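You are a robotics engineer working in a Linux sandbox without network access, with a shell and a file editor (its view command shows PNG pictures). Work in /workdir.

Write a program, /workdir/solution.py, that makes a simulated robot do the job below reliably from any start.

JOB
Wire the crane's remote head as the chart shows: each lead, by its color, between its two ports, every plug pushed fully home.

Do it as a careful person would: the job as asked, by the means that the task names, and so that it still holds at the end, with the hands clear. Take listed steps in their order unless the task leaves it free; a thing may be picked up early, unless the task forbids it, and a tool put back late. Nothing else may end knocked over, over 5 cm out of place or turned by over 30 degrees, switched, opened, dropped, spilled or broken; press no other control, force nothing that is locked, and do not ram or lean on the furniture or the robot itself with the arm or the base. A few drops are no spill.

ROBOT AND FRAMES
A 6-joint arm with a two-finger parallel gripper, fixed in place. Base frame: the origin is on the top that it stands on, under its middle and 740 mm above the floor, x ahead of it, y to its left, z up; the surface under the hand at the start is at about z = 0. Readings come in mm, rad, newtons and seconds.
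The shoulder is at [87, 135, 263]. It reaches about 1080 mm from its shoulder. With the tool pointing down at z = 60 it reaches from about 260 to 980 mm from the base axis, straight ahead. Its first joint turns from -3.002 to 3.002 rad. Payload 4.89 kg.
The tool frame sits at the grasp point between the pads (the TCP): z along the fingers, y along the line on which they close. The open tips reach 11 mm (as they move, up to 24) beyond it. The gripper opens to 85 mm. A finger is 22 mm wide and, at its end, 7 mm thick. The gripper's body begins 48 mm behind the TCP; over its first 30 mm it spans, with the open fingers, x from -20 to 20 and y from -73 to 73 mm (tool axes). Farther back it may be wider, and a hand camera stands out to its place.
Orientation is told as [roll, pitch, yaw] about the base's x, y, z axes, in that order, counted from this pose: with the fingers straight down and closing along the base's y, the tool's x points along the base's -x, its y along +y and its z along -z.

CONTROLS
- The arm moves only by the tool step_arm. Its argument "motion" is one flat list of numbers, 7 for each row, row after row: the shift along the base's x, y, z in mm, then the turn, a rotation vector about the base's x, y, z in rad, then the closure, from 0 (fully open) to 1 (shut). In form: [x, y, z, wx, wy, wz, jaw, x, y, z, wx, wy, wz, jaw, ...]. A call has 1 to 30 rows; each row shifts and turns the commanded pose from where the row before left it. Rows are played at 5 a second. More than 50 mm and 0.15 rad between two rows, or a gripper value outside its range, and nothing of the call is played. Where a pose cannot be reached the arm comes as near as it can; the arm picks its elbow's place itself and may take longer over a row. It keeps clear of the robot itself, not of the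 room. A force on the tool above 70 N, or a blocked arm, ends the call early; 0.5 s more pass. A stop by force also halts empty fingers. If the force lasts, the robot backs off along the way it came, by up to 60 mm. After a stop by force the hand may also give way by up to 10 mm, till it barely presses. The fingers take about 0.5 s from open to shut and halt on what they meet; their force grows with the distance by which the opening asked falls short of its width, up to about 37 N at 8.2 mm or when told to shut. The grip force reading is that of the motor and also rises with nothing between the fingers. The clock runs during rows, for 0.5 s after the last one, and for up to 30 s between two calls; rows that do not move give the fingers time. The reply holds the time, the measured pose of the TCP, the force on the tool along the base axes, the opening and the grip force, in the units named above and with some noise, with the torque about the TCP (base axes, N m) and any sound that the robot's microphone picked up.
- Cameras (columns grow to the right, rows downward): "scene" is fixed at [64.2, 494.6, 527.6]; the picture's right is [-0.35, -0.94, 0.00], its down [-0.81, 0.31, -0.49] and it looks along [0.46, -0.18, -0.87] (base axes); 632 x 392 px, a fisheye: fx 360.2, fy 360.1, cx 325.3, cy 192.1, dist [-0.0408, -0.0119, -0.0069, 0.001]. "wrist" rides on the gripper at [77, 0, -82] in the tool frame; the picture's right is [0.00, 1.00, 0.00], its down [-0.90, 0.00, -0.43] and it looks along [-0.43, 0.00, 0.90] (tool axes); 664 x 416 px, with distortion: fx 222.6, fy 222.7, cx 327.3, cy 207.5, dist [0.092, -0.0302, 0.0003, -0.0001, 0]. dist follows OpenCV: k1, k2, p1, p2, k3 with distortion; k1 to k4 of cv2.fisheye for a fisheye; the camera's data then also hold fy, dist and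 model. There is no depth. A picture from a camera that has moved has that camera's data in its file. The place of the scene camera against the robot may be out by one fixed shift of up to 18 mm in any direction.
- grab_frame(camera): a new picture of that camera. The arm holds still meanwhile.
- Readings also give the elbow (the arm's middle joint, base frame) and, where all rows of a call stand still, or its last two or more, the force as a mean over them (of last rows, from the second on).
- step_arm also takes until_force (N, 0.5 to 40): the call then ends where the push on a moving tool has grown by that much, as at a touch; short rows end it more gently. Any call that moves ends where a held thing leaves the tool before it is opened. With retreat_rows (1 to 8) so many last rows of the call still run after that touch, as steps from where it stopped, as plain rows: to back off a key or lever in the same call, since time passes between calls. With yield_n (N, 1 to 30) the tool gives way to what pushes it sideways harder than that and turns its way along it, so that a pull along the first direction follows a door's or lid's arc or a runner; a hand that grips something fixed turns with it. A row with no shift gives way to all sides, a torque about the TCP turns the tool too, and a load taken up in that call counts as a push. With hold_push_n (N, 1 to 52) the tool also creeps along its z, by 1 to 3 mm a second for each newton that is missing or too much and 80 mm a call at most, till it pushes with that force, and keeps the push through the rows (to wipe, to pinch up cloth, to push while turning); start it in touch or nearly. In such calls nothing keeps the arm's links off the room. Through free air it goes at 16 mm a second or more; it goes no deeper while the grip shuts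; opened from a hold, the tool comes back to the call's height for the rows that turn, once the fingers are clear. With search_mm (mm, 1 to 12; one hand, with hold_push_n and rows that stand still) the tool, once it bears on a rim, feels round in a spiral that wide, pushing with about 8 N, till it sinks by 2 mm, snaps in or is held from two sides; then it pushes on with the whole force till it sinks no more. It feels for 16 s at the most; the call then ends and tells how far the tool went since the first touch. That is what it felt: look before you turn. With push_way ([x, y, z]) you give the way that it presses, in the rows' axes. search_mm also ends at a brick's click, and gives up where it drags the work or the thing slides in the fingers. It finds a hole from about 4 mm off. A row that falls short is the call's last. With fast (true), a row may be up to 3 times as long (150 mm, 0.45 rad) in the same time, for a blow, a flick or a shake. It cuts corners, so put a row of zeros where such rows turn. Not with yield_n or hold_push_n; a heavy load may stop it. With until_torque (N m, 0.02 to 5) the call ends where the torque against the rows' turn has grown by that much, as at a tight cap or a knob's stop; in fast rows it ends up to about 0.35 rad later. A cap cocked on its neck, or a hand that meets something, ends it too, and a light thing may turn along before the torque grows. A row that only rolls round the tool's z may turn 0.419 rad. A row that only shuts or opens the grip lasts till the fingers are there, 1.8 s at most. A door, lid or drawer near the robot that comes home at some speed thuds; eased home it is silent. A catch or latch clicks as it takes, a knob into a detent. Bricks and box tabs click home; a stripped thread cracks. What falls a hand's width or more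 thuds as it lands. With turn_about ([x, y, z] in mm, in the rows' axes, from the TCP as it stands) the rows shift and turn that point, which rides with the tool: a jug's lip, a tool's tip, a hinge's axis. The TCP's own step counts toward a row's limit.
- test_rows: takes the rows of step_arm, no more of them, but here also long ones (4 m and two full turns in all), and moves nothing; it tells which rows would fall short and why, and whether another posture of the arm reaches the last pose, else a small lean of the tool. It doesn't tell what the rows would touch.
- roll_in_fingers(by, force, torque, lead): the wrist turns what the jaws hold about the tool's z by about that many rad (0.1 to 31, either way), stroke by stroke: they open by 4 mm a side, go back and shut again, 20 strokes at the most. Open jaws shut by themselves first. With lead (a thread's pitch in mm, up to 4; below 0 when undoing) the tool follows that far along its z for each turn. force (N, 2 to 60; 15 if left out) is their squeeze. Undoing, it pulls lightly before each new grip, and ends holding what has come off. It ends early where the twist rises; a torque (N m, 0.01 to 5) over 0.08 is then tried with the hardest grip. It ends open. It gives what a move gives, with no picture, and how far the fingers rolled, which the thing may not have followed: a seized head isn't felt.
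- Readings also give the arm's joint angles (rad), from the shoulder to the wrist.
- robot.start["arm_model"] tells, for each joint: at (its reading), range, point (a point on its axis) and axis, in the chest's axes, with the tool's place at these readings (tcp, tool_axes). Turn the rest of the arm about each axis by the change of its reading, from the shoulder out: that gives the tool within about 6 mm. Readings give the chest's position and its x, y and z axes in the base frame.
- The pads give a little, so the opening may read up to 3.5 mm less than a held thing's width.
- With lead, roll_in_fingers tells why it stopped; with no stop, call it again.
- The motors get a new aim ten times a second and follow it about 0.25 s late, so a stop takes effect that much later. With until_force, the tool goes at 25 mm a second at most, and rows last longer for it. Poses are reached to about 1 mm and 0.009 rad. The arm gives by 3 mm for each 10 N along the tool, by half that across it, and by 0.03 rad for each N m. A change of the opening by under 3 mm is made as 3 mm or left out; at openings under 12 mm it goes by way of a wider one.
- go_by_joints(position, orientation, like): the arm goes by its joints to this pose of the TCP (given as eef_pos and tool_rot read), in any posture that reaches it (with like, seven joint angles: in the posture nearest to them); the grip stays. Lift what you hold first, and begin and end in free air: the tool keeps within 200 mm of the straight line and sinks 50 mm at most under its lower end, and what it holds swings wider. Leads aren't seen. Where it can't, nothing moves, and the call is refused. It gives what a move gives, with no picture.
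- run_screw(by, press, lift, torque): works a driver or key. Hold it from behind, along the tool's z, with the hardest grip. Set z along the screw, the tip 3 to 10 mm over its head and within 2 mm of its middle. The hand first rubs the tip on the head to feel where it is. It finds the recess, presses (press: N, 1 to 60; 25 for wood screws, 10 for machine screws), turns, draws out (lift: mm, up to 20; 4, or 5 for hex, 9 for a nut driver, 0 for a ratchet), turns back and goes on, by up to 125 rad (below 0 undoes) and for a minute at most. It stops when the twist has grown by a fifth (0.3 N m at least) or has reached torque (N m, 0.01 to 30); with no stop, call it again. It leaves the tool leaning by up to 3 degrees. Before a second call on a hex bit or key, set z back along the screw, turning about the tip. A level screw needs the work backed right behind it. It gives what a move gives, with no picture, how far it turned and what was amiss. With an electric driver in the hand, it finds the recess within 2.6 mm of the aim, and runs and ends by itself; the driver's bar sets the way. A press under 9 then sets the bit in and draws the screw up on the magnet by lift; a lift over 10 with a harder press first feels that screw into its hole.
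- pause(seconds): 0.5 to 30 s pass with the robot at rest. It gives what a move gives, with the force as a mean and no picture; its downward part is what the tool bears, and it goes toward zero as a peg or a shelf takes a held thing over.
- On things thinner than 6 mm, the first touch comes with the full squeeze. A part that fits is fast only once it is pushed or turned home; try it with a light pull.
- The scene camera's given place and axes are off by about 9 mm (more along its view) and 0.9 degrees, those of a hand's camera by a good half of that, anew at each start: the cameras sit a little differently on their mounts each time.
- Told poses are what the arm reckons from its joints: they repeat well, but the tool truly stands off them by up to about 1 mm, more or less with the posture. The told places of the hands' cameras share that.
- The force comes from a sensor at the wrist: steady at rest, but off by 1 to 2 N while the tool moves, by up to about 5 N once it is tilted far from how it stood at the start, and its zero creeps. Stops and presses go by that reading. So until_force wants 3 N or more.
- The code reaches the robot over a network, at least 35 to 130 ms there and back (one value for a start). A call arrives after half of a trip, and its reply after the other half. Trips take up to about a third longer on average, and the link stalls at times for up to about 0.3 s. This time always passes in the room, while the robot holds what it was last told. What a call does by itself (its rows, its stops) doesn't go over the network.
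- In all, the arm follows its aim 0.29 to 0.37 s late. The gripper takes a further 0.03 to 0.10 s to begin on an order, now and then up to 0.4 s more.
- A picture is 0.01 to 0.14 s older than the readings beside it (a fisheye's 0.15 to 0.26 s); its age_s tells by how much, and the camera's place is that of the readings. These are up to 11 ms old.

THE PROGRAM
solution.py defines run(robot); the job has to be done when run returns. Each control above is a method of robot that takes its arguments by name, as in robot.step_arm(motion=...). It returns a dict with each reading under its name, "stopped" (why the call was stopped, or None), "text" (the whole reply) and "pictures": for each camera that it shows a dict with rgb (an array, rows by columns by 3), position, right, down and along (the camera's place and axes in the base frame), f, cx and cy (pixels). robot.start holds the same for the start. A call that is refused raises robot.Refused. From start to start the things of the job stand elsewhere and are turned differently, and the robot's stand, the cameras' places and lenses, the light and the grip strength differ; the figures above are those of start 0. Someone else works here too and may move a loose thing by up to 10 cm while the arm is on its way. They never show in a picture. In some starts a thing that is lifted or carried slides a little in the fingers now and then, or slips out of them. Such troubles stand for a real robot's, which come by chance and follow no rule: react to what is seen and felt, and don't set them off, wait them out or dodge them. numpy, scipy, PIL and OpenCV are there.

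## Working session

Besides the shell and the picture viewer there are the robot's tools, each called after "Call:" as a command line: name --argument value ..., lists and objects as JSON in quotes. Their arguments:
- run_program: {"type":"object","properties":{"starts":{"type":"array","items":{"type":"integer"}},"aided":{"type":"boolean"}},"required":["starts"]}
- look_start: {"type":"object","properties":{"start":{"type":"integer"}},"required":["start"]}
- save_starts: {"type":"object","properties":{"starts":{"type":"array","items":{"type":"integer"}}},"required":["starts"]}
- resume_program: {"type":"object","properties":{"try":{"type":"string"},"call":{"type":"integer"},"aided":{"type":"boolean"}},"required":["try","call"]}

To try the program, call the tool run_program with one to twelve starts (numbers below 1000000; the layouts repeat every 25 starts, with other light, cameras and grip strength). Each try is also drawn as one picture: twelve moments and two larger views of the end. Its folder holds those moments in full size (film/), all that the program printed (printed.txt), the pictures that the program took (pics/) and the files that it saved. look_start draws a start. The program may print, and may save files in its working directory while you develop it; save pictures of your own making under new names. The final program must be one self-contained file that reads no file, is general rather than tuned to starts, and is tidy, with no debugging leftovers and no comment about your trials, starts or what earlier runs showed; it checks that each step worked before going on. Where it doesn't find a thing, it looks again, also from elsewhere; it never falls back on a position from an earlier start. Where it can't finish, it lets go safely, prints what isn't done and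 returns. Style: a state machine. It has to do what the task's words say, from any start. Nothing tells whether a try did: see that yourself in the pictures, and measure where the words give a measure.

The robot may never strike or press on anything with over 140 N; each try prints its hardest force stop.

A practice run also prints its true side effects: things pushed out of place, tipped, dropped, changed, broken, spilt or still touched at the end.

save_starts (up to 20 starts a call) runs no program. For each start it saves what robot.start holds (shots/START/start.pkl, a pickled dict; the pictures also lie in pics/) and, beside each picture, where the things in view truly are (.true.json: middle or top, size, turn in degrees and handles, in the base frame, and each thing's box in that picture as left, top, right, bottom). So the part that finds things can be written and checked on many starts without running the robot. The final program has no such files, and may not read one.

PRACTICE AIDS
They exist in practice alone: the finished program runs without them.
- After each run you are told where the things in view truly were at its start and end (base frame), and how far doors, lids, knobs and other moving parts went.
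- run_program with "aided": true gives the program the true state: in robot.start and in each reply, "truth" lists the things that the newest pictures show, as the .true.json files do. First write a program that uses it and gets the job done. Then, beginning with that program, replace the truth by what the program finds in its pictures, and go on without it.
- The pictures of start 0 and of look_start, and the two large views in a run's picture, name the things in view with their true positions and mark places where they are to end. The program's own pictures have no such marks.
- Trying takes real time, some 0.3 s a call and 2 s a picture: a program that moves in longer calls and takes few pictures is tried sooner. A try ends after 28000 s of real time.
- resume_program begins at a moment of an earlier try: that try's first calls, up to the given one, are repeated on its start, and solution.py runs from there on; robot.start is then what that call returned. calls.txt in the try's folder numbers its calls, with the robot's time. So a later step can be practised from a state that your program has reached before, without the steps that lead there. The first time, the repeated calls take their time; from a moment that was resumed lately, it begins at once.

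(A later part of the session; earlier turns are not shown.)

View /workdir/tmp/g.png

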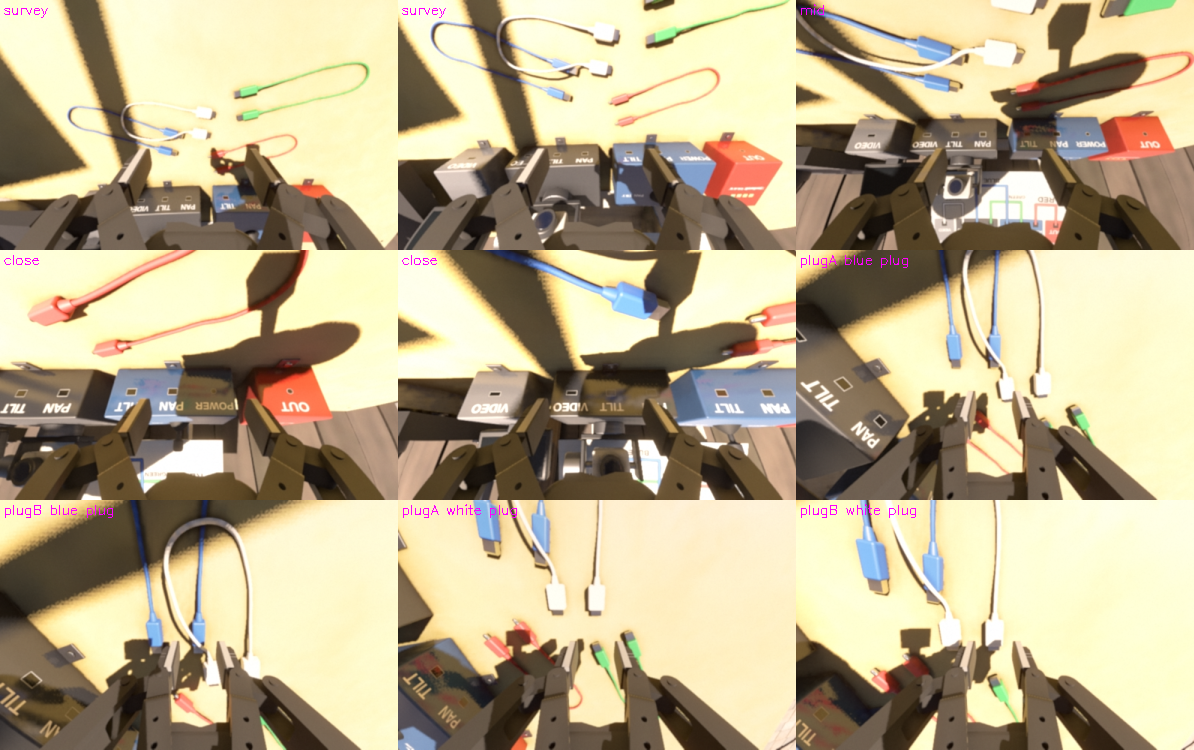

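Call:
run_program --starts '[0,2,3,4,5,6,7,8,9,10,11,12]' --aided true

```text
start 0: the program ran to its end; ended at 15 s after 9 calls; force stops 0; side effects: none; picture: runs/011_start0/film.png
truly, at the start (base frame, mm): red lead middle [781.0, 295.0, 3.0]; red plug middle [678.0, 346.0, 7.0], turned 77.0 degrees; red plug middle [666.0, 295.0, 7.0], turned 77.0 degrees; green lead middle [726.0, 426.0, 3.0]; green plug middle [598.0, 457.0, 7.0], turned 88.0 degrees; green plug middle [596.0, 405.0, 7.0], turned 88.0 degrees; blue lead middle [378.0, 549.0, 3.0]; blue plug middle [500.0, 499.0, 7.0], turned -124.0 degrees; blue plug middle [471.0, 456.0, 7.0], turned -124.0 degrees; white lead middle [336.0, 318.0, 3.0]; white plug middle [447.0, 347.0, 7.0], turned -89.0 degrees; white plug middle [449.0, 295.0, 7.0], turned -89.0 degrees; wiring chart middle [520.0, -18.0, 183.0], turned -180.0 degrees
truly, at the end (base frame, mm): red lead middle [781.0, 295.0, 3.0]; red plug middle [678.0, 346.0, 7.0], turned 77.0 degrees; red plug middle [666.0, 295.0, 7.0], turned 77.0 degrees; green lead middle [726.0, 426.0, 3.0]; green plug middle [598.0, 457.0, 7.0], turned 88.0 degrees; green plug middle [596.0, 405.0, 7.0], turned 88.0 degrees; blue lead middle [378.0, 549.0, 3.0]; blue plug middle [500.0, 499.0, 7.0], turned -124.0 degrees; blue plug middle [471.0, 456.0, 7.0], turned -124.0 degrees; white lead middle [336.0, 318.0, 3.0]; white plug middle [447.0, 347.0, 7.0], turned -89.0 degrees; white plug middle [449.0, 295.0, 7.0], turned -89.0 degrees; wiring chart middle [520.0, -18.0, 183.0], turned -180.0 degrees
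NO RIG

start 2: the program ran to its end; ended at 101 s after 96 calls; force stops 0; side effects: none; picture: runs/011_start2/film.png
truly, at the start (base frame, mm): red lead middle [760.0, 303.0, 4.0]; red plug middle [663.0, 363.0, 7.0], turned 72.0 degrees; red plug middle [645.0, 313.0, 7.0], turned 71.0 degrees; green lead middle [649.0, 358.0, 3.0]; green plug middle [538.0, 429.0, 7.0], turned 69.0 degrees; green plug middle [520.0, 380.0, 7.0], turned 69.0 degrees; blue lead middle [312.0, 393.0, 4.0]; blue plug middle [427.0, 451.0, 7.0], turned -77.0 degrees; blue plug middle [445.0, 402.0, 7.0], turned -73.0 degrees; white lead middle [270.0, 358.0, 4.0]; white plug middle [382.0, 320.0, 7.0], turned -117.0 degrees; white plug middle [352.0, 281.0, 7.0], turned -120.0 degrees; wiring chart middle [520.0, -18.0, 183.0], turned -180.0 degrees
truly, at the end (base frame, mm): red lead middle [760.0, 303.0, 4.0]; red plug middle [663.0, 363.0, 7.0], turned 72.0 degrees; red plug middle [645.0, 313.0, 7.0], turned 71.0 degrees; green lead middle [649.0, 358.0, 3.0]; green plug middle [538.0, 429.0, 7.0], turned 69.0 degrees; green plug middle [520.0, 380.0, 7.0], turned 69.0 degrees; blue lead middle [312.0, 393.0, 4.0]; blue plug middle [427.0, 451.0, 7.0], turned -77.0 degrees; blue plug middle [445.0, 402.0, 7.0], turned -73.0 degrees; white lead middle [270.0, 358.0, 4.0]; white plug middle [382.0, 320.0, 7.0], turned -117.0 degrees; white plug middle [352.0, 281.0, 7.0], turned -120.0 degrees; wiring chart middle [520.0, -18.0, 183.0], turned -180.0 degrees

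start 3: the program ran to its end; ended at 97 s after 96 calls; force stops 0; side effects: none; picture: runs/011_start3/film.png
truly, at the start (base frame, mm): red lead middle [757.0, -333.0, 3.0]; red plug middle [711.0, -228.0, 7.0], turned 37.0 degrees; red plug middle [669.0, -259.0, 7.0], turned 37.0 degrees; green lead middle [620.0, -215.0, 3.0]; green plug middle [559.0, -164.0, 7.0], turned 15.0 degrees; green plug middle [509.0, -177.0, 7.0], turned 15.0 degrees; blue lead middle [462.0, 38.0, 3.0]; blue plug middle [587.0, -2.0, 7.0], turned -119.0 degrees; blue plug middle [562.0, -47.0, 7.0], turned -119.0 degrees; white lead middle [552.0, -58.0, 3.0]; white plug middle [657.0, -97.0, 7.0], turned -157.0 degrees; white plug middle [609.0, -117.0, 7.0], turned -157.0 degrees
truly, at the end (base frame, mm): red lead middle [757.0, -333.0, 3.0]; red plug middle [711.0, -228.0, 7.0], turned 37.0 degrees; red plug middle [669.0, -259.0, 7.0], turned 37.0 degrees; green lead middle [620.0, -215.0, 3.0]; green plug middle [559.0, -164.0, 7.0], turned 15.0 degrees; green plug middle [509.0, -177.0, 7.0], turned 15.0 degrees; blue lead middle [462.0, 38.0, 3.0]; blue plug middle [587.0, -2.0, 7.0], turned -119.0 degrees; blue plug middle [562.0, -47.0, 7.0], turned -119.0 degrees; white lead middle [552.0, -58.0, 3.0]; white plug middle [657.0, -97.0, 7.0], turned -157.0 degrees; white plug middle [609.0, -117.0, 7.0], turned -157.0 degrees; wiring chart middle [336.0, -418.0, 183.0], turned 136.0 degrees

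start 4: the program ran to its end; ended at 106 s after 96 calls; force stops 0; side effects: none; picture: runs/011_start4/film.png
truly, at the start (base frame, mm): red lead middle [827.0, 310.0, 3.0]; red plug middle [735.0, 379.0, 7.0], turned 66.0 degrees; red plug middle [714.0, 331.0, 7.0], turned 66.0 degrees; green lead middle [711.0, 384.0, 3.0]; green plug middle [582.0, 410.0, 7.0], turned 90.0 degrees; green plug middle [582.0, 358.0, 7.0], turned 90.0 degrees; blue lead middle [261.0, 356.0, 3.0]; blue plug middle [389.0, 387.0, 7.0], turned -88.0 degrees; blue plug middle [391.0, 335.0, 7.0], turned -88.0 degrees; white lead middle [400.0, 334.0, 3.0]; white plug middle [514.0, 349.0, 7.0], turned -96.0 degrees; white plug middle [509.0, 298.0, 7.0], turned -95.0 degrees; wiring chart middle [541.0, -20.0, 183.0], turned 180.0 degrees
truly, at the end (base frame, mm): red lead middle [827.0, 310.0, 3.0]; red plug middle [735.0, 379.0, 7.0], turned 66.0 degrees; red plug middle [714.0, 331.0, 7.0], turned 66.0 degrees; green lead middle [711.0, 384.0, 3.0]; green plug middle [582.0, 410.0, 7.0], turned 90.0 degrees; green plug middle [582.0, 358.0, 7.0], turned 90.0 degrees; blue lead middle [261.0, 356.0, 3.0]; blue plug middle [389.0, 387.0, 7.0], turned -88.0 degrees; blue plug middle [391.0, 335.0, 7.0], turned -88.0 degrees; white lead middle [400.0, 334.0, 3.0]; white plug middle [514.0, 349.0, 7.0], turned -96.0 degrees; white plug middle [509.0, 298.0, 7.0], turned -95.0 degrees; wiring chart middle [541.0, -20.0, 183.0], turned 180.0 degrees

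start 5: the program ran to its end; ended at 15 s after 9 calls; force stops 0; side effects: none; picture: runs/011_start5/film.png
truly, at the start (base frame, mm): red lead middle [679.0, 344.0, 4.0]; red plug middle [563.0, 357.0, 7.0], turned 95.0 degrees; red plug middle [571.0, 306.0, 7.0], turned 96.0 degrees; green lead middle [671.0, 359.0, 4.0]; green plug middle [581.0, 452.0, 7.0], turned 61.0 degrees; green plug middle [549.0, 409.0, 7.0], turned 53.0 degrees; blue lead middle [252.0, 334.0, 3.0]; blue plug middle [341.0, 430.0, 7.0], turned -54.0 degrees; blue plug middle [371.0, 388.0, 7.0], turned -54.0 degrees; white lead middle [347.0, 342.0, 4.0]; white plug middle [462.0, 363.0, 7.0], turned -98.0 degrees; white plug middle [455.0, 312.0, 7.0], turned -98.0 degrees; wiring chart middle [520.0, -19.0, 183.0], turned 180.0 degrees
truly, at the end (base frame, mm): red lead middle [679.0, 344.0, 4.0]; red plug middle [563.0, 357.0, 7.0], turned 95.0 degrees; red plug middle [571.0, 306.0, 7.0], turned 96.0 degrees; green lead middle [671.0, 359.0, 4.0]; green plug middle [581.0, 452.0, 7.0], turned 61.0 degrees; green plug middle [549.0, 409.0, 7.0], turned 53.0 degrees; blue lead middle [252.0, 334.0, 3.0]; blue plug middle [341.0, 430.0, 7.0], turned -54.0 degrees; blue plug middle [371.0, 388.0, 7.0], turned -54.0 degrees; white lead middle [347.0, 342.0, 4.0]; white plug middle [462.0, 363.0, 7.0], turned -98.0 degrees; white plug middle [455.0, 312.0, 7.0], turned -98.0 degrees; wiring chart middle [520.0, -19.0, 183.0], turned 180.0 degrees
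NO RIG

start 6: the program ran to its end; ended at 102 s after 96 calls; force stops 0; side effects: none; picture: runs/011_start6/film.png
truly, at the start (base frame, mm): red lead middle [823.0, -366.0, 3.0]; red plug middle [720.0, -315.0, 7.0], turned 77.0 degrees; red plug middle [708.0, -365.0, 7.0], turned 77.0 degrees; green lead middle [603.0, -272.0, 3.0]; green plug middle [565.0, -152.0, 7.0], turned 20.0 degrees; green plug middle [516.0, -170.0, 7.0], turned 20.0 degrees; blue lead middle [547.0, 113.0, 3.0]; blue plug middle [612.0, -1.0, 7.0], turned -162.0 degrees; blue plug middle [563.0, -18.0, 7.0], turned -162.0 degrees; white lead middle [411.0, 10.0, 3.0]; white plug middle [507.0, -53.0, 7.0], turned -137.0 degrees; white plug middle [469.0, -89.0, 7.0], turned -137.0 degrees
truly, at the end (base frame, mm): red lead middle [823.0, -366.0, 3.0]; red plug middle [720.0, -315.0, 7.0], turned 77.0 degrees; red plug middle [708.0, -365.0, 7.0], turned 77.0 degrees; green lead middle [603.0, -272.0, 3.0]; green plug middle [565.0, -152.0, 7.0], turned 20.0 degrees; green plug middle [516.0, -170.0, 7.0], turned 20.0 degrees; blue lead middle [547.0, 113.0, 3.0]; blue plug middle [612.0, -1.0, 7.0], turned -162.0 degrees; blue plug middle [563.0, -18.0, 7.0], turned -162.0 degrees; white lead middle [411.0, 10.0, 3.0]; white plug middle [507.0, -53.0, 7.0], turned -137.0 degrees; white plug middle [469.0, -89.0, 7.0], turned -137.0 degrees; wiring chart middle [319.0, -416.0, 183.0], turned 135.0 degrees

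start 7: the program ran to its end; ended at 101 s after 96 calls; force stops 0; side effects: none; picture: runs/011_start7/film.png
truly, at the start (base frame, mm): red lead middle [328.0, -823.0, 4.0]; red plug middle [376.0, -717.0, 7.0], turned -15.0 degrees; red plug middle [328.0, -710.0, 7.0], turned -13.0 degrees; green lead middle [370.0, -813.0, 4.0]; green plug middle [472.0, -736.0, 7.0], turned -39.0 degrees; green plug middle [436.0, -695.0, 7.0], turned -37.0 degrees; blue lead middle [461.0, -383.0, 3.0]; blue plug middle [403.0, -501.0, 7.0], turned 142.0 degrees; blue plug middle [362.0, -469.0, 7.0], turned 142.0 degrees; white lead middle [296.0, -454.0, 3.0]; white plug middle [351.0, -555.0, 7.0], turned -165.0 degrees; white plug middle [301.0, -569.0, 7.0], turned -165.0 degrees
truly, at the end (base frame, mm): red lead middle [328.0, -823.0, 4.0]; red plug middle [376.0, -717.0, 7.0], turned -15.0 degrees; red plug middle [328.0, -710.0, 7.0], turned -13.0 degrees; green lead middle [370.0, -813.0, 4.0]; green plug middle [472.0, -736.0, 7.0], turned -39.0 degrees; green plug middle [436.0, -695.0, 7.0], turned -37.0 degrees; blue lead middle [461.0, -383.0, 3.0]; blue plug middle [403.0, -501.0, 7.0], turned 142.0 degrees; blue plug middle [362.0, -469.0, 7.0], turned 142.0 degrees; white lead middle [296.0, -454.0, 3.0]; white plug middle [351.0, -555.0, 7.0], turned -165.0 degrees; white plug middle [301.0, -569.0, 7.0], turned -165.0 degrees; wiring chart middle [-19.0, -570.0, 183.0], turned 90.0 degrees

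start 8: the program ran to its end; ended at 106 s after 96 calls; force stops 0; side effects: none; picture: runs/011_start8/film.png
truly, at the start (base frame, mm): red lead middle [385.0, -827.0, 3.0]; red plug middle [364.0, -714.0, 7.0], turned 23.0 degrees; red plug middle [317.0, -734.0, 7.0], turned 23.0 degrees; green lead middle [275.0, -685.0, 5.0]; green plug middle [340.0, -577.0, 7.0], turned -28.0 degrees; green plug middle [294.0, -553.0, 7.0], turned -28.0 degrees; blue lead middle [405.0, -417.0, 4.0]; blue plug middle [499.0, -508.0, 7.0], turned -145.0 degrees; blue plug middle [457.0, -538.0, 7.0], turned -146.0 degrees; white lead middle [356.0, -378.0, 4.0]; white plug middle [345.0, -492.0, 7.0], turned 163.0 degrees; white plug middle [296.0, -475.0, 7.0], turned 161.0 degrees; wiring chart middle [-23.0, -585.0, 183.0], turned 90.0 degrees
truly, at the end (base frame, mm): red lead middle [385.0, -827.0, 3.0]; red plug middle [364.0, -714.0, 7.0], turned 23.0 degrees; red plug middle [317.0, -734.0, 7.0], turned 23.0 degrees; green lead middle [275.0, -685.0, 5.0]; green plug middle [340.0, -577.0, 7.0], turned -28.0 degrees; green plug middle [294.0, -553.0, 7.0], turned -28.0 degrees; blue lead middle [405.0, -417.0, 4.0]; blue plug middle [499.0, -508.0, 7.0], turned -145.0 degrees; blue plug middle [457.0, -538.0, 7.0], turned -146.0 degrees; white lead middle [356.0, -378.0, 4.0]; white plug middle [345.0, -492.0, 7.0], turned 163.0 degrees; white plug middle [296.0, -475.0, 7.0], turned 161.0 degrees; wiring chart middle [-23.0, -585.0, 183.0], turned 90.0 degrees

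start 9: the program ran to its end; ended at 109 s after 96 calls; force stops 0; side effects: none; picture: runs/011_start9/film.png
truly, at the start (base frame, mm): red lead middle [258.0, -840.0, 12.0]; red plug middle [316.0, -756.0, 6.0], turned -37.0 degrees; red plug middle [275.0, -724.0, 6.0], turned -37.0 degrees; green lead middle [369.0, -769.0, 3.0]; green plug middle [461.0, -675.0, 7.0], turned -33.0 degrees; green plug middle [418.0, -647.0, 7.0], turned -33.0 degrees; blue lead middle [395.0, -439.0, 3.0]; blue plug middle [334.0, -504.0, 7.0], turned 170.0 degrees; blue plug middle [283.0, -495.0, 7.0], turned 170.0 degrees; white lead middle [358.0, -318.0, 3.0]; white plug middle [357.0, -433.0, 6.0], turned 166.0 degrees; white plug middle [306.0, -421.0, 6.0], turned 166.0 degrees
truly, at the end (base frame, mm): red plug middle [316.0, -756.0, 6.0], turned -37.0 degrees; green lead middle [369.0, -769.0, 3.0]; green plug middle [461.0, -675.0, 7.0], turned -33.0 degrees; green plug middle [418.0, -647.0, 7.0], turned -33.0 degrees; blue lead middle [395.0, -439.0, 3.0]; blue plug middle [334.0, -504.0, 7.0], turned 170.0 degrees; blue plug middle [283.0, -495.0, 7.0], turned 170.0 degrees; white lead middle [358.0, -318.0, 3.0]; white plug middle [357.0, -433.0, 6.0], turned 166.0 degrees; white plug middle [306.0, -421.0, 6.0], turned 166.0 degrees; wiring chart middle [-20.0, -570.0, 183.0], turned 90.0 degrees

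start 10: the program ran to its end; ended at 106 s after 96 calls; force stops 0; side effects: none; picture: runs/011_start10/film.png
truly, at the start (base frame, mm): red lead middle [293.0, -830.0, 3.0]; red plug middle [363.0, -744.0, 7.0], turned -33.0 degrees; red plug middle [320.0, -716.0, 7.0], turned -33.0 degrees; green lead middle [350.0, -709.0, 7.0]; green plug middle [334.0, -639.0, 7.0], turned -28.0 degrees; green plug middle [288.0, -614.0, 7.0], turned -28.0 degrees; blue lead middle [449.0, -298.0, 3.0]; blue plug middle [450.0, -429.0, 7.0], turned 169.0 degrees; blue plug middle [399.0, -419.0, 7.0], turned 169.0 degrees; white lead middle [389.0, -459.0, 3.0]; white plug middle [359.0, -570.0, 6.0], turned 152.0 degrees; white plug middle [313.0, -546.0, 6.0], turned 152.0 degrees; wiring chart middle [-16.0, -544.0, 183.0], turned 88.0 degrees
truly, at the end (base frame, mm): red lead middle [293.0, -830.0, 3.0]; red plug middle [363.0, -744.0, 7.0], turned -33.0 degrees; red plug middle [320.0, -716.0, 7.0], turned -33.0 degrees; green lead middle [350.0, -709.0, 7.0]; green plug middle [334.0, -639.0, 7.0], turned -28.0 degrees; green plug middle [288.0, -614.0, 7.0], turned -28.0 degrees; blue lead middle [449.0, -298.0, 3.0]; blue plug middle [450.0, -429.0, 7.0], turned 169.0 degrees; blue plug middle [399.0, -419.0, 7.0], turned 169.0 degrees; white lead middle [389.0, -459.0, 3.0]; white plug middle [359.0, -570.0, 6.0], turned 152.0 degrees; white plug middle [313.0, -546.0, 6.0], turned 152.0 degrees; wiring chart middle [-16.0, -544.0, 183.0], turned 88.0 degrees

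start 11: the program ran to its end; ended at 112 s after 96 calls; force stops 0; side effects: none; picture: runs/011_start11/film.png
truly, at the start (base frame, mm): red lead middle [325.0, -862.0, 4.0]; red plug middle [331.0, -746.0, 7.0], turned 9.0 degrees; red plug middle [281.0, -756.0, 7.0], turned 8.0 degrees; green lead middle [327.0, -759.0, 3.0]; green plug middle [365.0, -633.0, 7.0], turned -5.0 degrees; green plug middle [313.0, -628.0, 7.0], turned -5.0 degrees; blue lead middle [384.0, -282.0, 3.0]; blue plug middle [431.0, -405.0, 7.0], turned -171.0 degrees; blue plug middle [380.0, -414.0, 7.0], turned -171.0 degrees; white lead middle [381.0, -473.0, 3.0]; white plug middle [441.0, -573.0, 7.0], turned 174.0 degrees; white plug middle [389.0, -568.0, 7.0], turned 174.0 degrees
truly, at the end (base frame, mm): red lead middle [325.0, -862.0, 4.0]; red plug middle [331.0, -746.0, 7.0], turned 9.0 degrees; red plug middle [281.0, -756.0, 7.0], turned 8.0 degrees; green lead middle [327.0, -759.0, 3.0]; green plug middle [365.0, -633.0, 7.0], turned -5.0 degrees; green plug middle [313.0, -628.0, 7.0], turned -5.0 degrees; blue plug middle [431.0, -405.0, 7.0], turned -171.0 degrees; blue plug middle [380.0, -414.0, 7.0], turned -171.0 degrees; white lead middle [381.0, -473.0, 3.0]; white plug middle [441.0, -573.0, 7.0], turned 174.0 degrees; white plug middle [389.0, -568.0, 7.0], turned 174.0 degrees; wiring chart middle [-19.0, -570.0, 183.0], turned 90.0 degrees

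start 12: the program ran to its end; ended at 105 s after 96 calls; force stops 0; side effects: none; picture: runs/011_start12/film.png
truly, at the start (base frame, mm): red lead middle [189.0, -778.0, 3.0]; green lead middle [295.0, -681.0, 3.0]; green plug middle [319.0, -554.0, 7.0], turned -4.0 degrees; blue lead middle [436.0, -482.0, 3.0]; blue plug middle [428.0, -613.0, 7.0], turned 165.0 degrees; blue plug middle [377.0, -599.0, 7.0], turned 165.0 degrees; white lead middle [223.0, -293.0, 3.0]; white plug middle [224.0, -408.0, 7.0], turned 167.0 degrees; white plug middle [173.0, -397.0, 7.0], turned 167.0 degrees
truly, at the end (base frame, mm): green lead middle [295.0, -681.0, 3.0]; green plug middle [319.0, -554.0, 7.0], turned -4.0 degrees; green plug middle [268.0, -551.0, 7.0], turned -4.0 degrees; blue lead middle [436.0, -482.0, 3.0]; blue plug middle [428.0, -613.0, 7.0], turned 165.0 degrees; blue plug middle [377.0, -599.0, 7.0], turned 165.0 degrees; white lead middle [223.0, -293.0, 3.0]; white plug middle [224.0, -408.0, 7.0], turned 167.0 degrees; white plug middle [173.0, -397.0, 7.0], turned 167.0 degrees; wiring chart middle [-119.0, -570.0, 183.0], turned 90.0 degrees
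```

Call:
run_program --starts '[13,14,15,16,17,18,19,20,21,22,23,24]' --aided true

```text
start 13: the program ran to its end; ended at 99 s after 96 calls; force stops 0; side effects: none; picture: runs/012_start13/film.png
truly, at the start (base frame, mm): red lead middle [330.0, -723.0, 3.0]; red plug middle [362.0, -613.0, 7.0], turned -3.0 degrees; red plug middle [310.0, -610.0, 7.0], turned -3.0 degrees; green lead middle [520.0, -769.0, 3.0]; green plug middle [493.0, -640.0, 7.0], turned 23.0 degrees; green plug middle [445.0, -661.0, 7.0], turned 23.0 degrees; blue lead middle [393.0, -356.0, 4.0]; blue plug middle [362.0, -477.0, 7.0], turned 150.0 degrees; blue plug middle [323.0, -471.0, 7.0], turned 160.0 degrees; white lead middle [434.0, -450.0, 5.0]; white plug middle [468.0, -565.0, 7.0], turned -175.0 degrees; white plug middle [416.0, -557.0, 7.0], turned -173.0 degrees
truly, at the end (base frame, mm): red lead middle [330.0, -723.0, 3.0]; red plug middle [362.0, -613.0, 7.0], turned -3.0 degrees; red plug middle [310.0, -610.0, 7.0], turned -3.0 degrees; green lead middle [520.0, -769.0, 3.0]; green plug middle [493.0, -640.0, 7.0], turned 23.0 degrees; blue lead middle [393.0, -356.0, 4.0]; blue plug middle [362.0, -477.0, 7.0], turned 150.0 degrees; blue plug middle [323.0, -471.0, 7.0], turned 160.0 degrees; white lead middle [434.0, -450.0, 5.0]; white plug middle [468.0, -565.0, 7.0], turned -175.0 degrees; white plug middle [416.0, -557.0, 7.0], turned -173.0 degrees; wiring chart middle [-19.0, -570.0, 183.0], turned 90.0 degrees

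start 14: the program ran to its end; ended at 109 s after 96 calls; force stops 0; side effects: none; picture: runs/012_start14/film.png
truly, at the start (base frame, mm): red lead middle [393.0, -731.0, 3.0]; red plug middle [358.0, -622.0, 7.0], turned 31.0 degrees; red plug middle [313.0, -648.0, 7.0], turned 30.0 degrees; green lead middle [394.0, -804.0, 5.0]; green plug middle [481.0, -706.0, 7.0], turned -29.0 degrees; green plug middle [437.0, -679.0, 7.0], turned -32.0 degrees; blue lead middle [426.0, -487.0, 3.0]; blue plug middle [453.0, -616.0, 7.0], turned -180.0 degrees; blue plug middle [401.0, -616.0, 7.0], turned -180.0 degrees; white lead middle [347.0, -322.0, 3.0]; white plug middle [327.0, -435.0, 7.0], turned 157.0 degrees; white plug middle [279.0, -415.0, 7.0], turned 157.0 degrees; wiring chart middle [-19.0, -570.0, 183.0], turned 90.0 degrees
truly, at the end (base frame, mm): red lead middle [393.0, -731.0, 3.0]; red plug middle [358.0, -622.0, 7.0], turned 31.0 degrees; red plug middle [313.0, -648.0, 7.0], turned 30.0 degrees; green lead middle [394.0, -804.0, 5.0]; green plug middle [481.0, -706.0, 7.0], turned -29.0 degrees; green plug middle [437.0, -679.0, 7.0], turned -32.0 degrees; blue lead middle [426.0, -487.0, 3.0]; blue plug middle [453.0, -616.0, 7.0], turned -180.0 degrees; blue plug middle [401.0, -616.0, 7.0], turned -180.0 degrees; white lead middle [347.0, -322.0, 3.0]; white plug middle [327.0, -435.0, 7.0], turned 157.0 degrees; white plug middle [279.0, -415.0, 7.0], turned 157.0 degrees; wiring chart middle [-19.0, -570.0, 183.0], turned 90.0 degrees

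start 15: the program ran to its end; ended at 104 s after 96 calls; force stops 0; side effects: none; picture: runs/012_start15/film.png
truly, at the start (base frame, mm): red lead middle [303.0, -865.0, 3.0]; red plug middle [379.0, -778.0, 6.0], turned -28.0 degrees; red plug middle [333.0, -754.0, 6.0], turned -28.0 degrees; green lead middle [433.0, -835.0, 3.0]; green plug middle [456.0, -706.0, 7.0], turned 1.0 degrees; green plug middle [404.0, -707.0, 7.0], turned 1.0 degrees; blue lead middle [283.0, -381.0, 4.0]; blue plug middle [353.0, -484.0, 7.0], turned -146.0 degrees; blue plug middle [310.0, -513.0, 7.0], turned -146.0 degrees; white lead middle [305.0, -495.0, 3.0]; white plug middle [336.0, -606.0, 6.0], turned -178.0 degrees; white plug middle [284.0, -608.0, 6.0], turned -178.0 degrees; wiring chart middle [-19.0, -570.0, 183.0], turned 90.0 degrees
truly, at the end (base frame, mm): red plug middle [379.0, -778.0, 6.0], turned -28.0 degrees; green lead middle [433.0, -835.0, 3.0]; green plug middle [456.0, -706.0, 7.0], turned 1.0 degrees; green plug middle [404.0, -707.0, 7.0], turned 1.0 degrees; blue lead middle [283.0, -381.0, 4.0]; blue plug middle [353.0, -484.0, 7.0], turned -146.0 degrees; blue plug middle [310.0, -513.0, 7.0], turned -146.0 degrees; white lead middle [305.0, -495.0, 3.0]; white plug middle [336.0, -606.0, 6.0], turned -178.0 degrees; white plug middle [284.0, -608.0, 6.0], turned -178.0 degrees; wiring chart middle [-19.0, -570.0, 183.0], turned 90.0 degrees

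start 16: the program ran to its end; ended at 99 s after 96 calls; force stops 0; side effects: none; picture: runs/012_start16/film.png
truly, at the start (base frame, mm): red lead middle [279.0, -851.0, 3.0]; red plug middle [296.0, -737.0, 7.0], turned 4.0 degrees; red plug middle [244.0, -741.0, 7.0], turned 4.0 degrees; green lead middle [293.0, -686.0, 3.0]; green plug middle [291.0, -590.0, 7.0], turned -24.0 degrees; green plug middle [244.0, -569.0, 7.0], turned -24.0 degrees; blue lead middle [420.0, -366.0, 3.0]; blue plug middle [409.0, -497.0, 7.0], turned 164.0 degrees; blue plug middle [359.0, -483.0, 7.0], turned 164.0 degrees; white lead middle [282.0, -394.0, 3.0]; white plug middle [308.0, -506.0, 7.0], turned 180.0 degrees; white plug middle [256.0, -506.0, 7.0], turned 180.0 degrees
truly, at the end (base frame, mm): red lead middle [279.0, -851.0, 3.0]; red plug middle [296.0, -737.0, 7.0], turned 4.0 degrees; red plug middle [244.0, -741.0, 7.0], turned 4.0 degrees; green lead middle [293.0, -686.0, 3.0]; green plug middle [291.0, -590.0, 7.0], turned -24.0 degrees; green plug middle [244.0, -569.0, 7.0], turned -24.0 degrees; blue lead middle [420.0, -366.0, 3.0]; blue plug middle [409.0, -497.0, 7.0], turned 164.0 degrees; blue plug middle [359.0, -483.0, 7.0], turned 164.0 degrees; white lead middle [282.0, -394.0, 3.0]; white plug middle [308.0, -506.0, 7.0], turned 180.0 degrees; white plug middle [256.0, -506.0, 7.0], turned 180.0 degrees; wiring chart middle [-66.0, -584.0, 183.0], turned 91.0 degrees

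start 17: the program ran to its end; ended at 104 s after 96 calls; force stops 0; side effects: none; picture: runs/012_start17/film.png
truly, at the start (base frame, mm): red lead middle [288.0, -849.0, 3.0]; red plug middle [344.0, -749.0, 7.0], turned -18.0 degrees; red plug middle [295.0, -734.0, 7.0], turned -18.0 degrees; green lead middle [430.0, -826.0, 3.0]; green plug middle [464.0, -699.0, 7.0], turned -4.0 degrees; green plug middle [412.0, -696.0, 7.0], turned -4.0 degrees; blue lead middle [414.0, -367.0, 3.0]; blue plug middle [495.0, -471.0, 7.0], turned -154.0 degrees; blue plug middle [448.0, -494.0, 7.0], turned -154.0 degrees; white lead middle [401.0, -463.0, 4.0]; white plug middle [413.0, -577.0, 7.0], turned 172.0 degrees; white plug middle [361.0, -570.0, 7.0], turned 172.0 degrees
truly, at the end (base frame, mm): red lead middle [288.0, -849.0, 3.0]; red plug middle [344.0, -749.0, 7.0], turned -18.0 degrees; red plug middle [295.0, -734.0, 7.0], turned -18.0 degrees; green lead middle [430.0, -826.0, 3.0]; green plug middle [464.0, -699.0, 7.0], turned -4.0 degrees; green plug middle [412.0, -696.0, 7.0], turned -4.0 degrees; blue lead middle [414.0, -367.0, 3.0]; blue plug middle [495.0, -471.0, 7.0], turned -154.0 degrees; blue plug middle [448.0, -494.0, 7.0], turned -154.0 degrees; white lead middle [401.0, -463.0, 4.0]; white plug middle [413.0, -577.0, 7.0], turned 172.0 degrees; white plug middle [361.0, -570.0, 7.0], turned 172.0 degrees; wiring chart middle [-19.0, -570.0, 183.0], turned 90.0 degrees

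start 18: the program ran to its end; ended at 102 s after 96 calls; force stops 0; side effects: none; picture: runs/012_start18/film.png
truly, at the start (base frame, mm): red lead middle [787.0, -411.0, 3.0]; red plug middle [708.0, -327.0, 7.0], turned 56.0 degrees; red plug middle [679.0, -370.0, 7.0], turned 56.0 degrees; green lead middle [846.0, -283.0, 3.0]; green plug middle [784.0, -167.0, 7.0], turned 39.0 degrees; green plug middle [744.0, -200.0, 7.0], turned 39.0 degrees; blue lead middle [668.0, 53.0, 3.0]; blue plug middle [722.0, -67.0, 7.0], turned -167.0 degrees; blue plug middle [672.0, -79.0, 7.0], turned -167.0 degrees; white lead middle [508.0, -57.0, 3.0]; white plug middle [616.0, -96.0, 7.0], turned -123.0 degrees; white plug middle [588.0, -140.0, 7.0], turned -123.0 degrees
truly, at the end (base frame, mm): red lead middle [787.0, -411.0, 3.0]; red plug middle [708.0, -327.0, 7.0], turned 56.0 degrees; red plug middle [679.0, -370.0, 7.0], turned 56.0 degrees; green lead middle [846.0, -283.0, 3.0]; green plug middle [784.0, -167.0, 7.0], turned 39.0 degrees; green plug middle [744.0, -200.0, 7.0], turned 39.0 degrees; blue lead middle [668.0, 53.0, 3.0]; blue plug middle [722.0, -67.0, 7.0], turned -167.0 degrees; blue plug middle [672.0, -79.0, 7.0], turned -167.0 degrees; white lead middle [508.0, -57.0, 3.0]; white plug middle [616.0, -96.0, 7.0], turned -123.0 degrees; white plug middle [588.0, -140.0, 7.0], turned -123.0 degrees; wiring chart middle [312.0, -414.0, 183.0], turned 135.0 degrees

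start 19: the program ran to its end; ended at 115 s after 96 calls; force stops 0; side effects: none; picture: runs/012_start19/film.png
truly, at the start (base frame, mm): blue lead middle [324.0, -346.0, 3.0]; blue plug middle [402.0, -444.0, 7.0], turned -143.0 degrees; blue plug middle [361.0, -475.0, 7.0], turned -143.0 degrees; white lead middle [371.0, -498.0, 7.0]; white plug middle [295.0, -571.0, 6.0], turned 147.0 degrees
truly, at the end (base frame, mm): red lead middle [290.0, -826.0, 3.0]; red plug middle [341.0, -723.0, 6.0], turned -14.0 degrees; red plug middle [290.0, -710.0, 6.0], turned -14.0 degrees; green lead middle [464.0, -822.0, 3.0]; green plug middle [478.0, -691.0, 7.0], turned 5.0 degrees; green plug middle [426.0, -696.0, 7.0], turned 5.0 degrees; blue lead middle [324.0, -346.0, 3.0]; blue plug middle [402.0, -444.0, 7.0], turned -143.0 degrees; blue plug middle [361.0, -475.0, 7.0], turned -143.0 degrees; white lead middle [371.0, -498.0, 7.0]; white plug middle [339.0, -599.0, 6.0], turned 147.0 degrees; white plug middle [295.0, -571.0, 6.0], turned 147.0 degrees; wiring chart middle [-20.0, -570.0, 183.0], turned 90.0 degrees

start 20: the program ran to its end; ended at 15 s after 9 calls; force stops 0; side effects: none; picture: runs/012_start20/film.png
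truly, at the start (base frame, mm): red lead middle [682.0, 269.0, 5.0]; red plug middle [587.0, 322.0, 7.0], turned 65.0 degrees; red plug middle [565.0, 275.0, 7.0], turned 65.0 degrees; green lead middle [816.0, 358.0, 3.0]; green plug middle [704.0, 428.0, 7.0], turned 70.0 degrees; green plug middle [686.0, 379.0, 7.0], turned 70.0 degrees; blue lead middle [330.0, 379.0, 4.0]; blue plug middle [444.0, 436.0, 7.0], turned -83.0 degrees; blue plug middle [465.0, 387.0, 7.0], turned -79.0 degrees; white lead middle [372.0, 352.0, 3.0]; white plug middle [486.0, 333.0, 7.0], turned -113.0 degrees; white plug middle [465.0, 285.0, 7.0], turned -113.0 degrees
truly, at the end (base frame, mm): red lead middle [682.0, 269.0, 5.0]; red plug middle [587.0, 322.0, 7.0], turned 65.0 degrees; red plug middle [565.0, 275.0, 7.0], turned 65.0 degrees; green lead middle [816.0, 358.0, 3.0]; green plug middle [704.0, 428.0, 7.0], turned 70.0 degrees; green plug middle [686.0, 379.0, 7.0], turned 70.0 degrees; blue lead middle [330.0, 379.0, 4.0]; blue plug middle [444.0, 436.0, 7.0], turned -83.0 degrees; blue plug middle [465.0, 387.0, 7.0], turned -79.0 degrees; white lead middle [372.0, 352.0, 3.0]; white plug middle [486.0, 333.0, 7.0], turned -113.0 degrees; white plug middle [465.0, 285.0, 7.0], turned -113.0 degrees; wiring chart middle [605.0, -14.0, 183.0], turned 178.0 degrees
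NO RIG

start 21: the program ran to its end; ended at 105 s after 96 calls; force stops 0; side effects: none; picture: runs/012_start21/film.png
truly, at the start (base frame, mm): red lead middle [766.0, 287.0, 3.0]; red plug middle [664.0, 335.0, 7.0], turned 75.0 degrees; red plug middle [650.0, 285.0, 7.0], turned 75.0 degrees; green lead middle [691.0, 365.0, 3.0]; green plug middle [586.0, 436.0, 7.0], turned 59.0 degrees; green plug middle [559.0, 391.0, 7.0], turned 59.0 degrees; blue lead middle [291.0, 346.0, 4.0]; blue plug middle [374.0, 446.0, 7.0], turned -55.0 degrees; blue plug middle [409.0, 407.0, 7.0], turned -50.0 degrees; white lead middle [264.0, 309.0, 6.0]; white plug middle [378.0, 339.0, 7.0], turned -84.0 degrees; white plug middle [373.0, 286.0, 7.0], turned -86.0 degrees
truly, at the end (base frame, mm): red lead middle [766.0, 287.0, 3.0]; red plug middle [664.0, 335.0, 7.0], turned 75.0 degrees; red plug middle [650.0, 285.0, 7.0], turned 75.0 degrees; green lead middle [691.0, 365.0, 3.0]; green plug middle [586.0, 436.0, 7.0], turned 59.0 degrees; green plug middle [559.0, 391.0, 7.0], turned 59.0 degrees; blue lead middle [291.0, 346.0, 4.0]; blue plug middle [374.0, 446.0, 7.0], turned -55.0 degrees; blue plug middle [409.0, 407.0, 7.0], turned -50.0 degrees; white lead middle [264.0, 309.0, 6.0]; white plug middle [378.0, 339.0, 7.0], turned -84.0 degrees; white plug middle [373.0, 286.0, 7.0], turned -86.0 degrees; wiring chart middle [520.0, -18.0, 183.0], turned -180.0 degrees

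start 22: the program ran to its end; ended at 112 s after 96 calls; force stops 0; side effects: none; picture: runs/012_start22/film.png
truly, at the start (base frame, mm): red lead middle [363.0, -764.0, 3.0]; red plug middle [344.0, -647.0, 7.0], turned 36.0 degrees; red plug middle [302.0, -678.0, 7.0], turned 36.0 degrees; green lead middle [421.0, -855.0, 3.0]; green plug middle [466.0, -731.0, 7.0], turned -9.0 degrees; green plug middle [415.0, -723.0, 7.0], turned -9.0 degrees; blue lead middle [401.0, -346.0, 4.0]; blue plug middle [404.0, -478.0, 7.0], turned 170.0 degrees; blue plug middle [353.0, -469.0, 7.0], turned 168.0 degrees; white lead middle [366.0, -458.0, 3.0]; white plug middle [383.0, -572.0, 7.0], turned 175.0 degrees; white plug middle [332.0, -568.0, 7.0], turned 175.0 degrees
truly, at the end (base frame, mm): red lead middle [363.0, -764.0, 3.0]; red plug middle [344.0, -647.0, 7.0], turned 36.0 degrees; red plug middle [302.0, -678.0, 7.0], turned 36.0 degrees; green lead middle [421.0, -855.0, 3.0]; green plug middle [466.0, -731.0, 7.0], turned -9.0 degrees; green plug middle [415.0, -723.0, 7.0], turned -9.0 degrees; blue lead middle [401.0, -346.0, 4.0]; blue plug middle [404.0, -478.0, 7.0], turned 170.0 degrees; blue plug middle [353.0, -469.0, 7.0], turned 168.0 degrees; white lead middle [366.0, -458.0, 3.0]; white plug middle [383.0, -572.0, 7.0], turned 175.0 degrees; white plug middle [332.0, -568.0, 7.0], turned 175.0 degrees; wiring chart middle [-18.0, -586.0, 183.0], turned 89.0 degrees

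start 23: the program ran to its end; ended at 109 s after 96 calls; force stops 0; side effects: none; picture: runs/012_start23/film.png
truly, at the start (base frame, mm): red lead middle [394.0, -838.0, 4.0]; red plug middle [383.0, -723.0, 7.0], turned 18.0 degrees; red plug middle [333.0, -741.0, 7.0], turned 19.0 degrees; green lead middle [409.0, -765.0, 3.0]; green plug middle [406.0, -633.0, 7.0], turned 14.0 degrees; green plug middle [355.0, -646.0, 7.0], turned 9.0 degrees; blue lead middle [458.0, -490.0, 3.0]; blue plug middle [547.0, -586.0, 7.0], turned -149.0 degrees; blue plug middle [503.0, -613.0, 7.0], turned -149.0 degrees; white lead middle [321.0, -420.0, 3.0]; white plug middle [366.0, -526.0, 7.0], turned -170.0 degrees; white plug middle [314.0, -535.0, 7.0], turned -170.0 degrees; wiring chart middle [-19.0, -570.0, 183.0], turned 90.0 degrees
truly, at the end (base frame, mm): red lead middle [394.0, -838.0, 4.0]; red plug middle [383.0, -723.0, 7.0], turned 18.0 degrees; red plug middle [333.0, -741.0, 7.0], turned 19.0 degrees; green lead middle [409.0, -765.0, 3.0]; green plug middle [406.0, -633.0, 7.0], turned 14.0 degrees; green plug middle [355.0, -646.0, 7.0], turned 9.0 degrees; blue lead middle [458.0, -490.0, 3.0]; blue plug middle [547.0, -586.0, 7.0], turned -149.0 degrees; blue plug middle [503.0, -613.0, 7.0], turned -149.0 degrees; white lead middle [321.0, -420.0, 3.0]; white plug middle [366.0, -526.0, 7.0], turned -170.0 degrees; white plug middle [314.0, -535.0, 7.0], turned -170.0 degrees; wiring chart middle [-19.0, -570.0, 183.0], turned 90.0 degrees

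start 24: the program ran to its end; ended at 103 s after 96 calls; force stops 0; side effects: none; picture: runs/012_start24/film.png
truly, at the start (base frame, mm): red lead middle [819.0, -398.0, 3.0]; red plug middle [733.0, -321.0, 7.0], turned 61.0 degrees; red plug middle [708.0, -367.0, 7.0], turned 61.0 degrees; green lead middle [836.0, -256.0, 3.0]; green plug middle [775.0, -140.0, 7.0], turned 39.0 degrees; green plug middle [734.0, -172.0, 7.0], turned 39.0 degrees; blue lead middle [533.0, 15.0, 3.0]; blue plug middle [637.0, -66.0, 7.0], turned -139.0 degrees; blue plug middle [598.0, -99.0, 7.0], turned -139.0 degrees; white lead middle [495.0, -65.0, 3.0]; white plug middle [573.0, -149.0, 7.0], turned -151.0 degrees; white plug middle [528.0, -175.0, 7.0], turned -151.0 degrees; wiring chart middle [331.0, -431.0, 183.0], turned 135.0 degrees
truly, at the end (base frame, mm): red lead middle [819.0, -398.0, 3.0]; red plug middle [733.0, -321.0, 7.0], turned 61.0 degrees; red plug middle [708.0, -367.0, 7.0], turned 61.0 degrees; green lead middle [836.0, -256.0, 3.0]; green plug middle [775.0, -140.0, 7.0], turned 39.0 degrees; green plug middle [734.0, -172.0, 7.0], turned 39.0 degrees; blue lead middle [533.0, 15.0, 3.0]; blue plug middle [637.0, -66.0, 7.0], turned -139.0 degrees; blue plug middle [598.0, -99.0, 7.0], turned -139.0 degrees; white lead middle [495.0, -65.0, 3.0]; white plug middle [573.0, -149.0, 7.0], turned -151.0 degrees; white plug middle [528.0, -175.0, 7.0], turned -151.0 degrees; wiring chart middle [331.0, -431.0, 183.0], turned 135.0 degrees
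```

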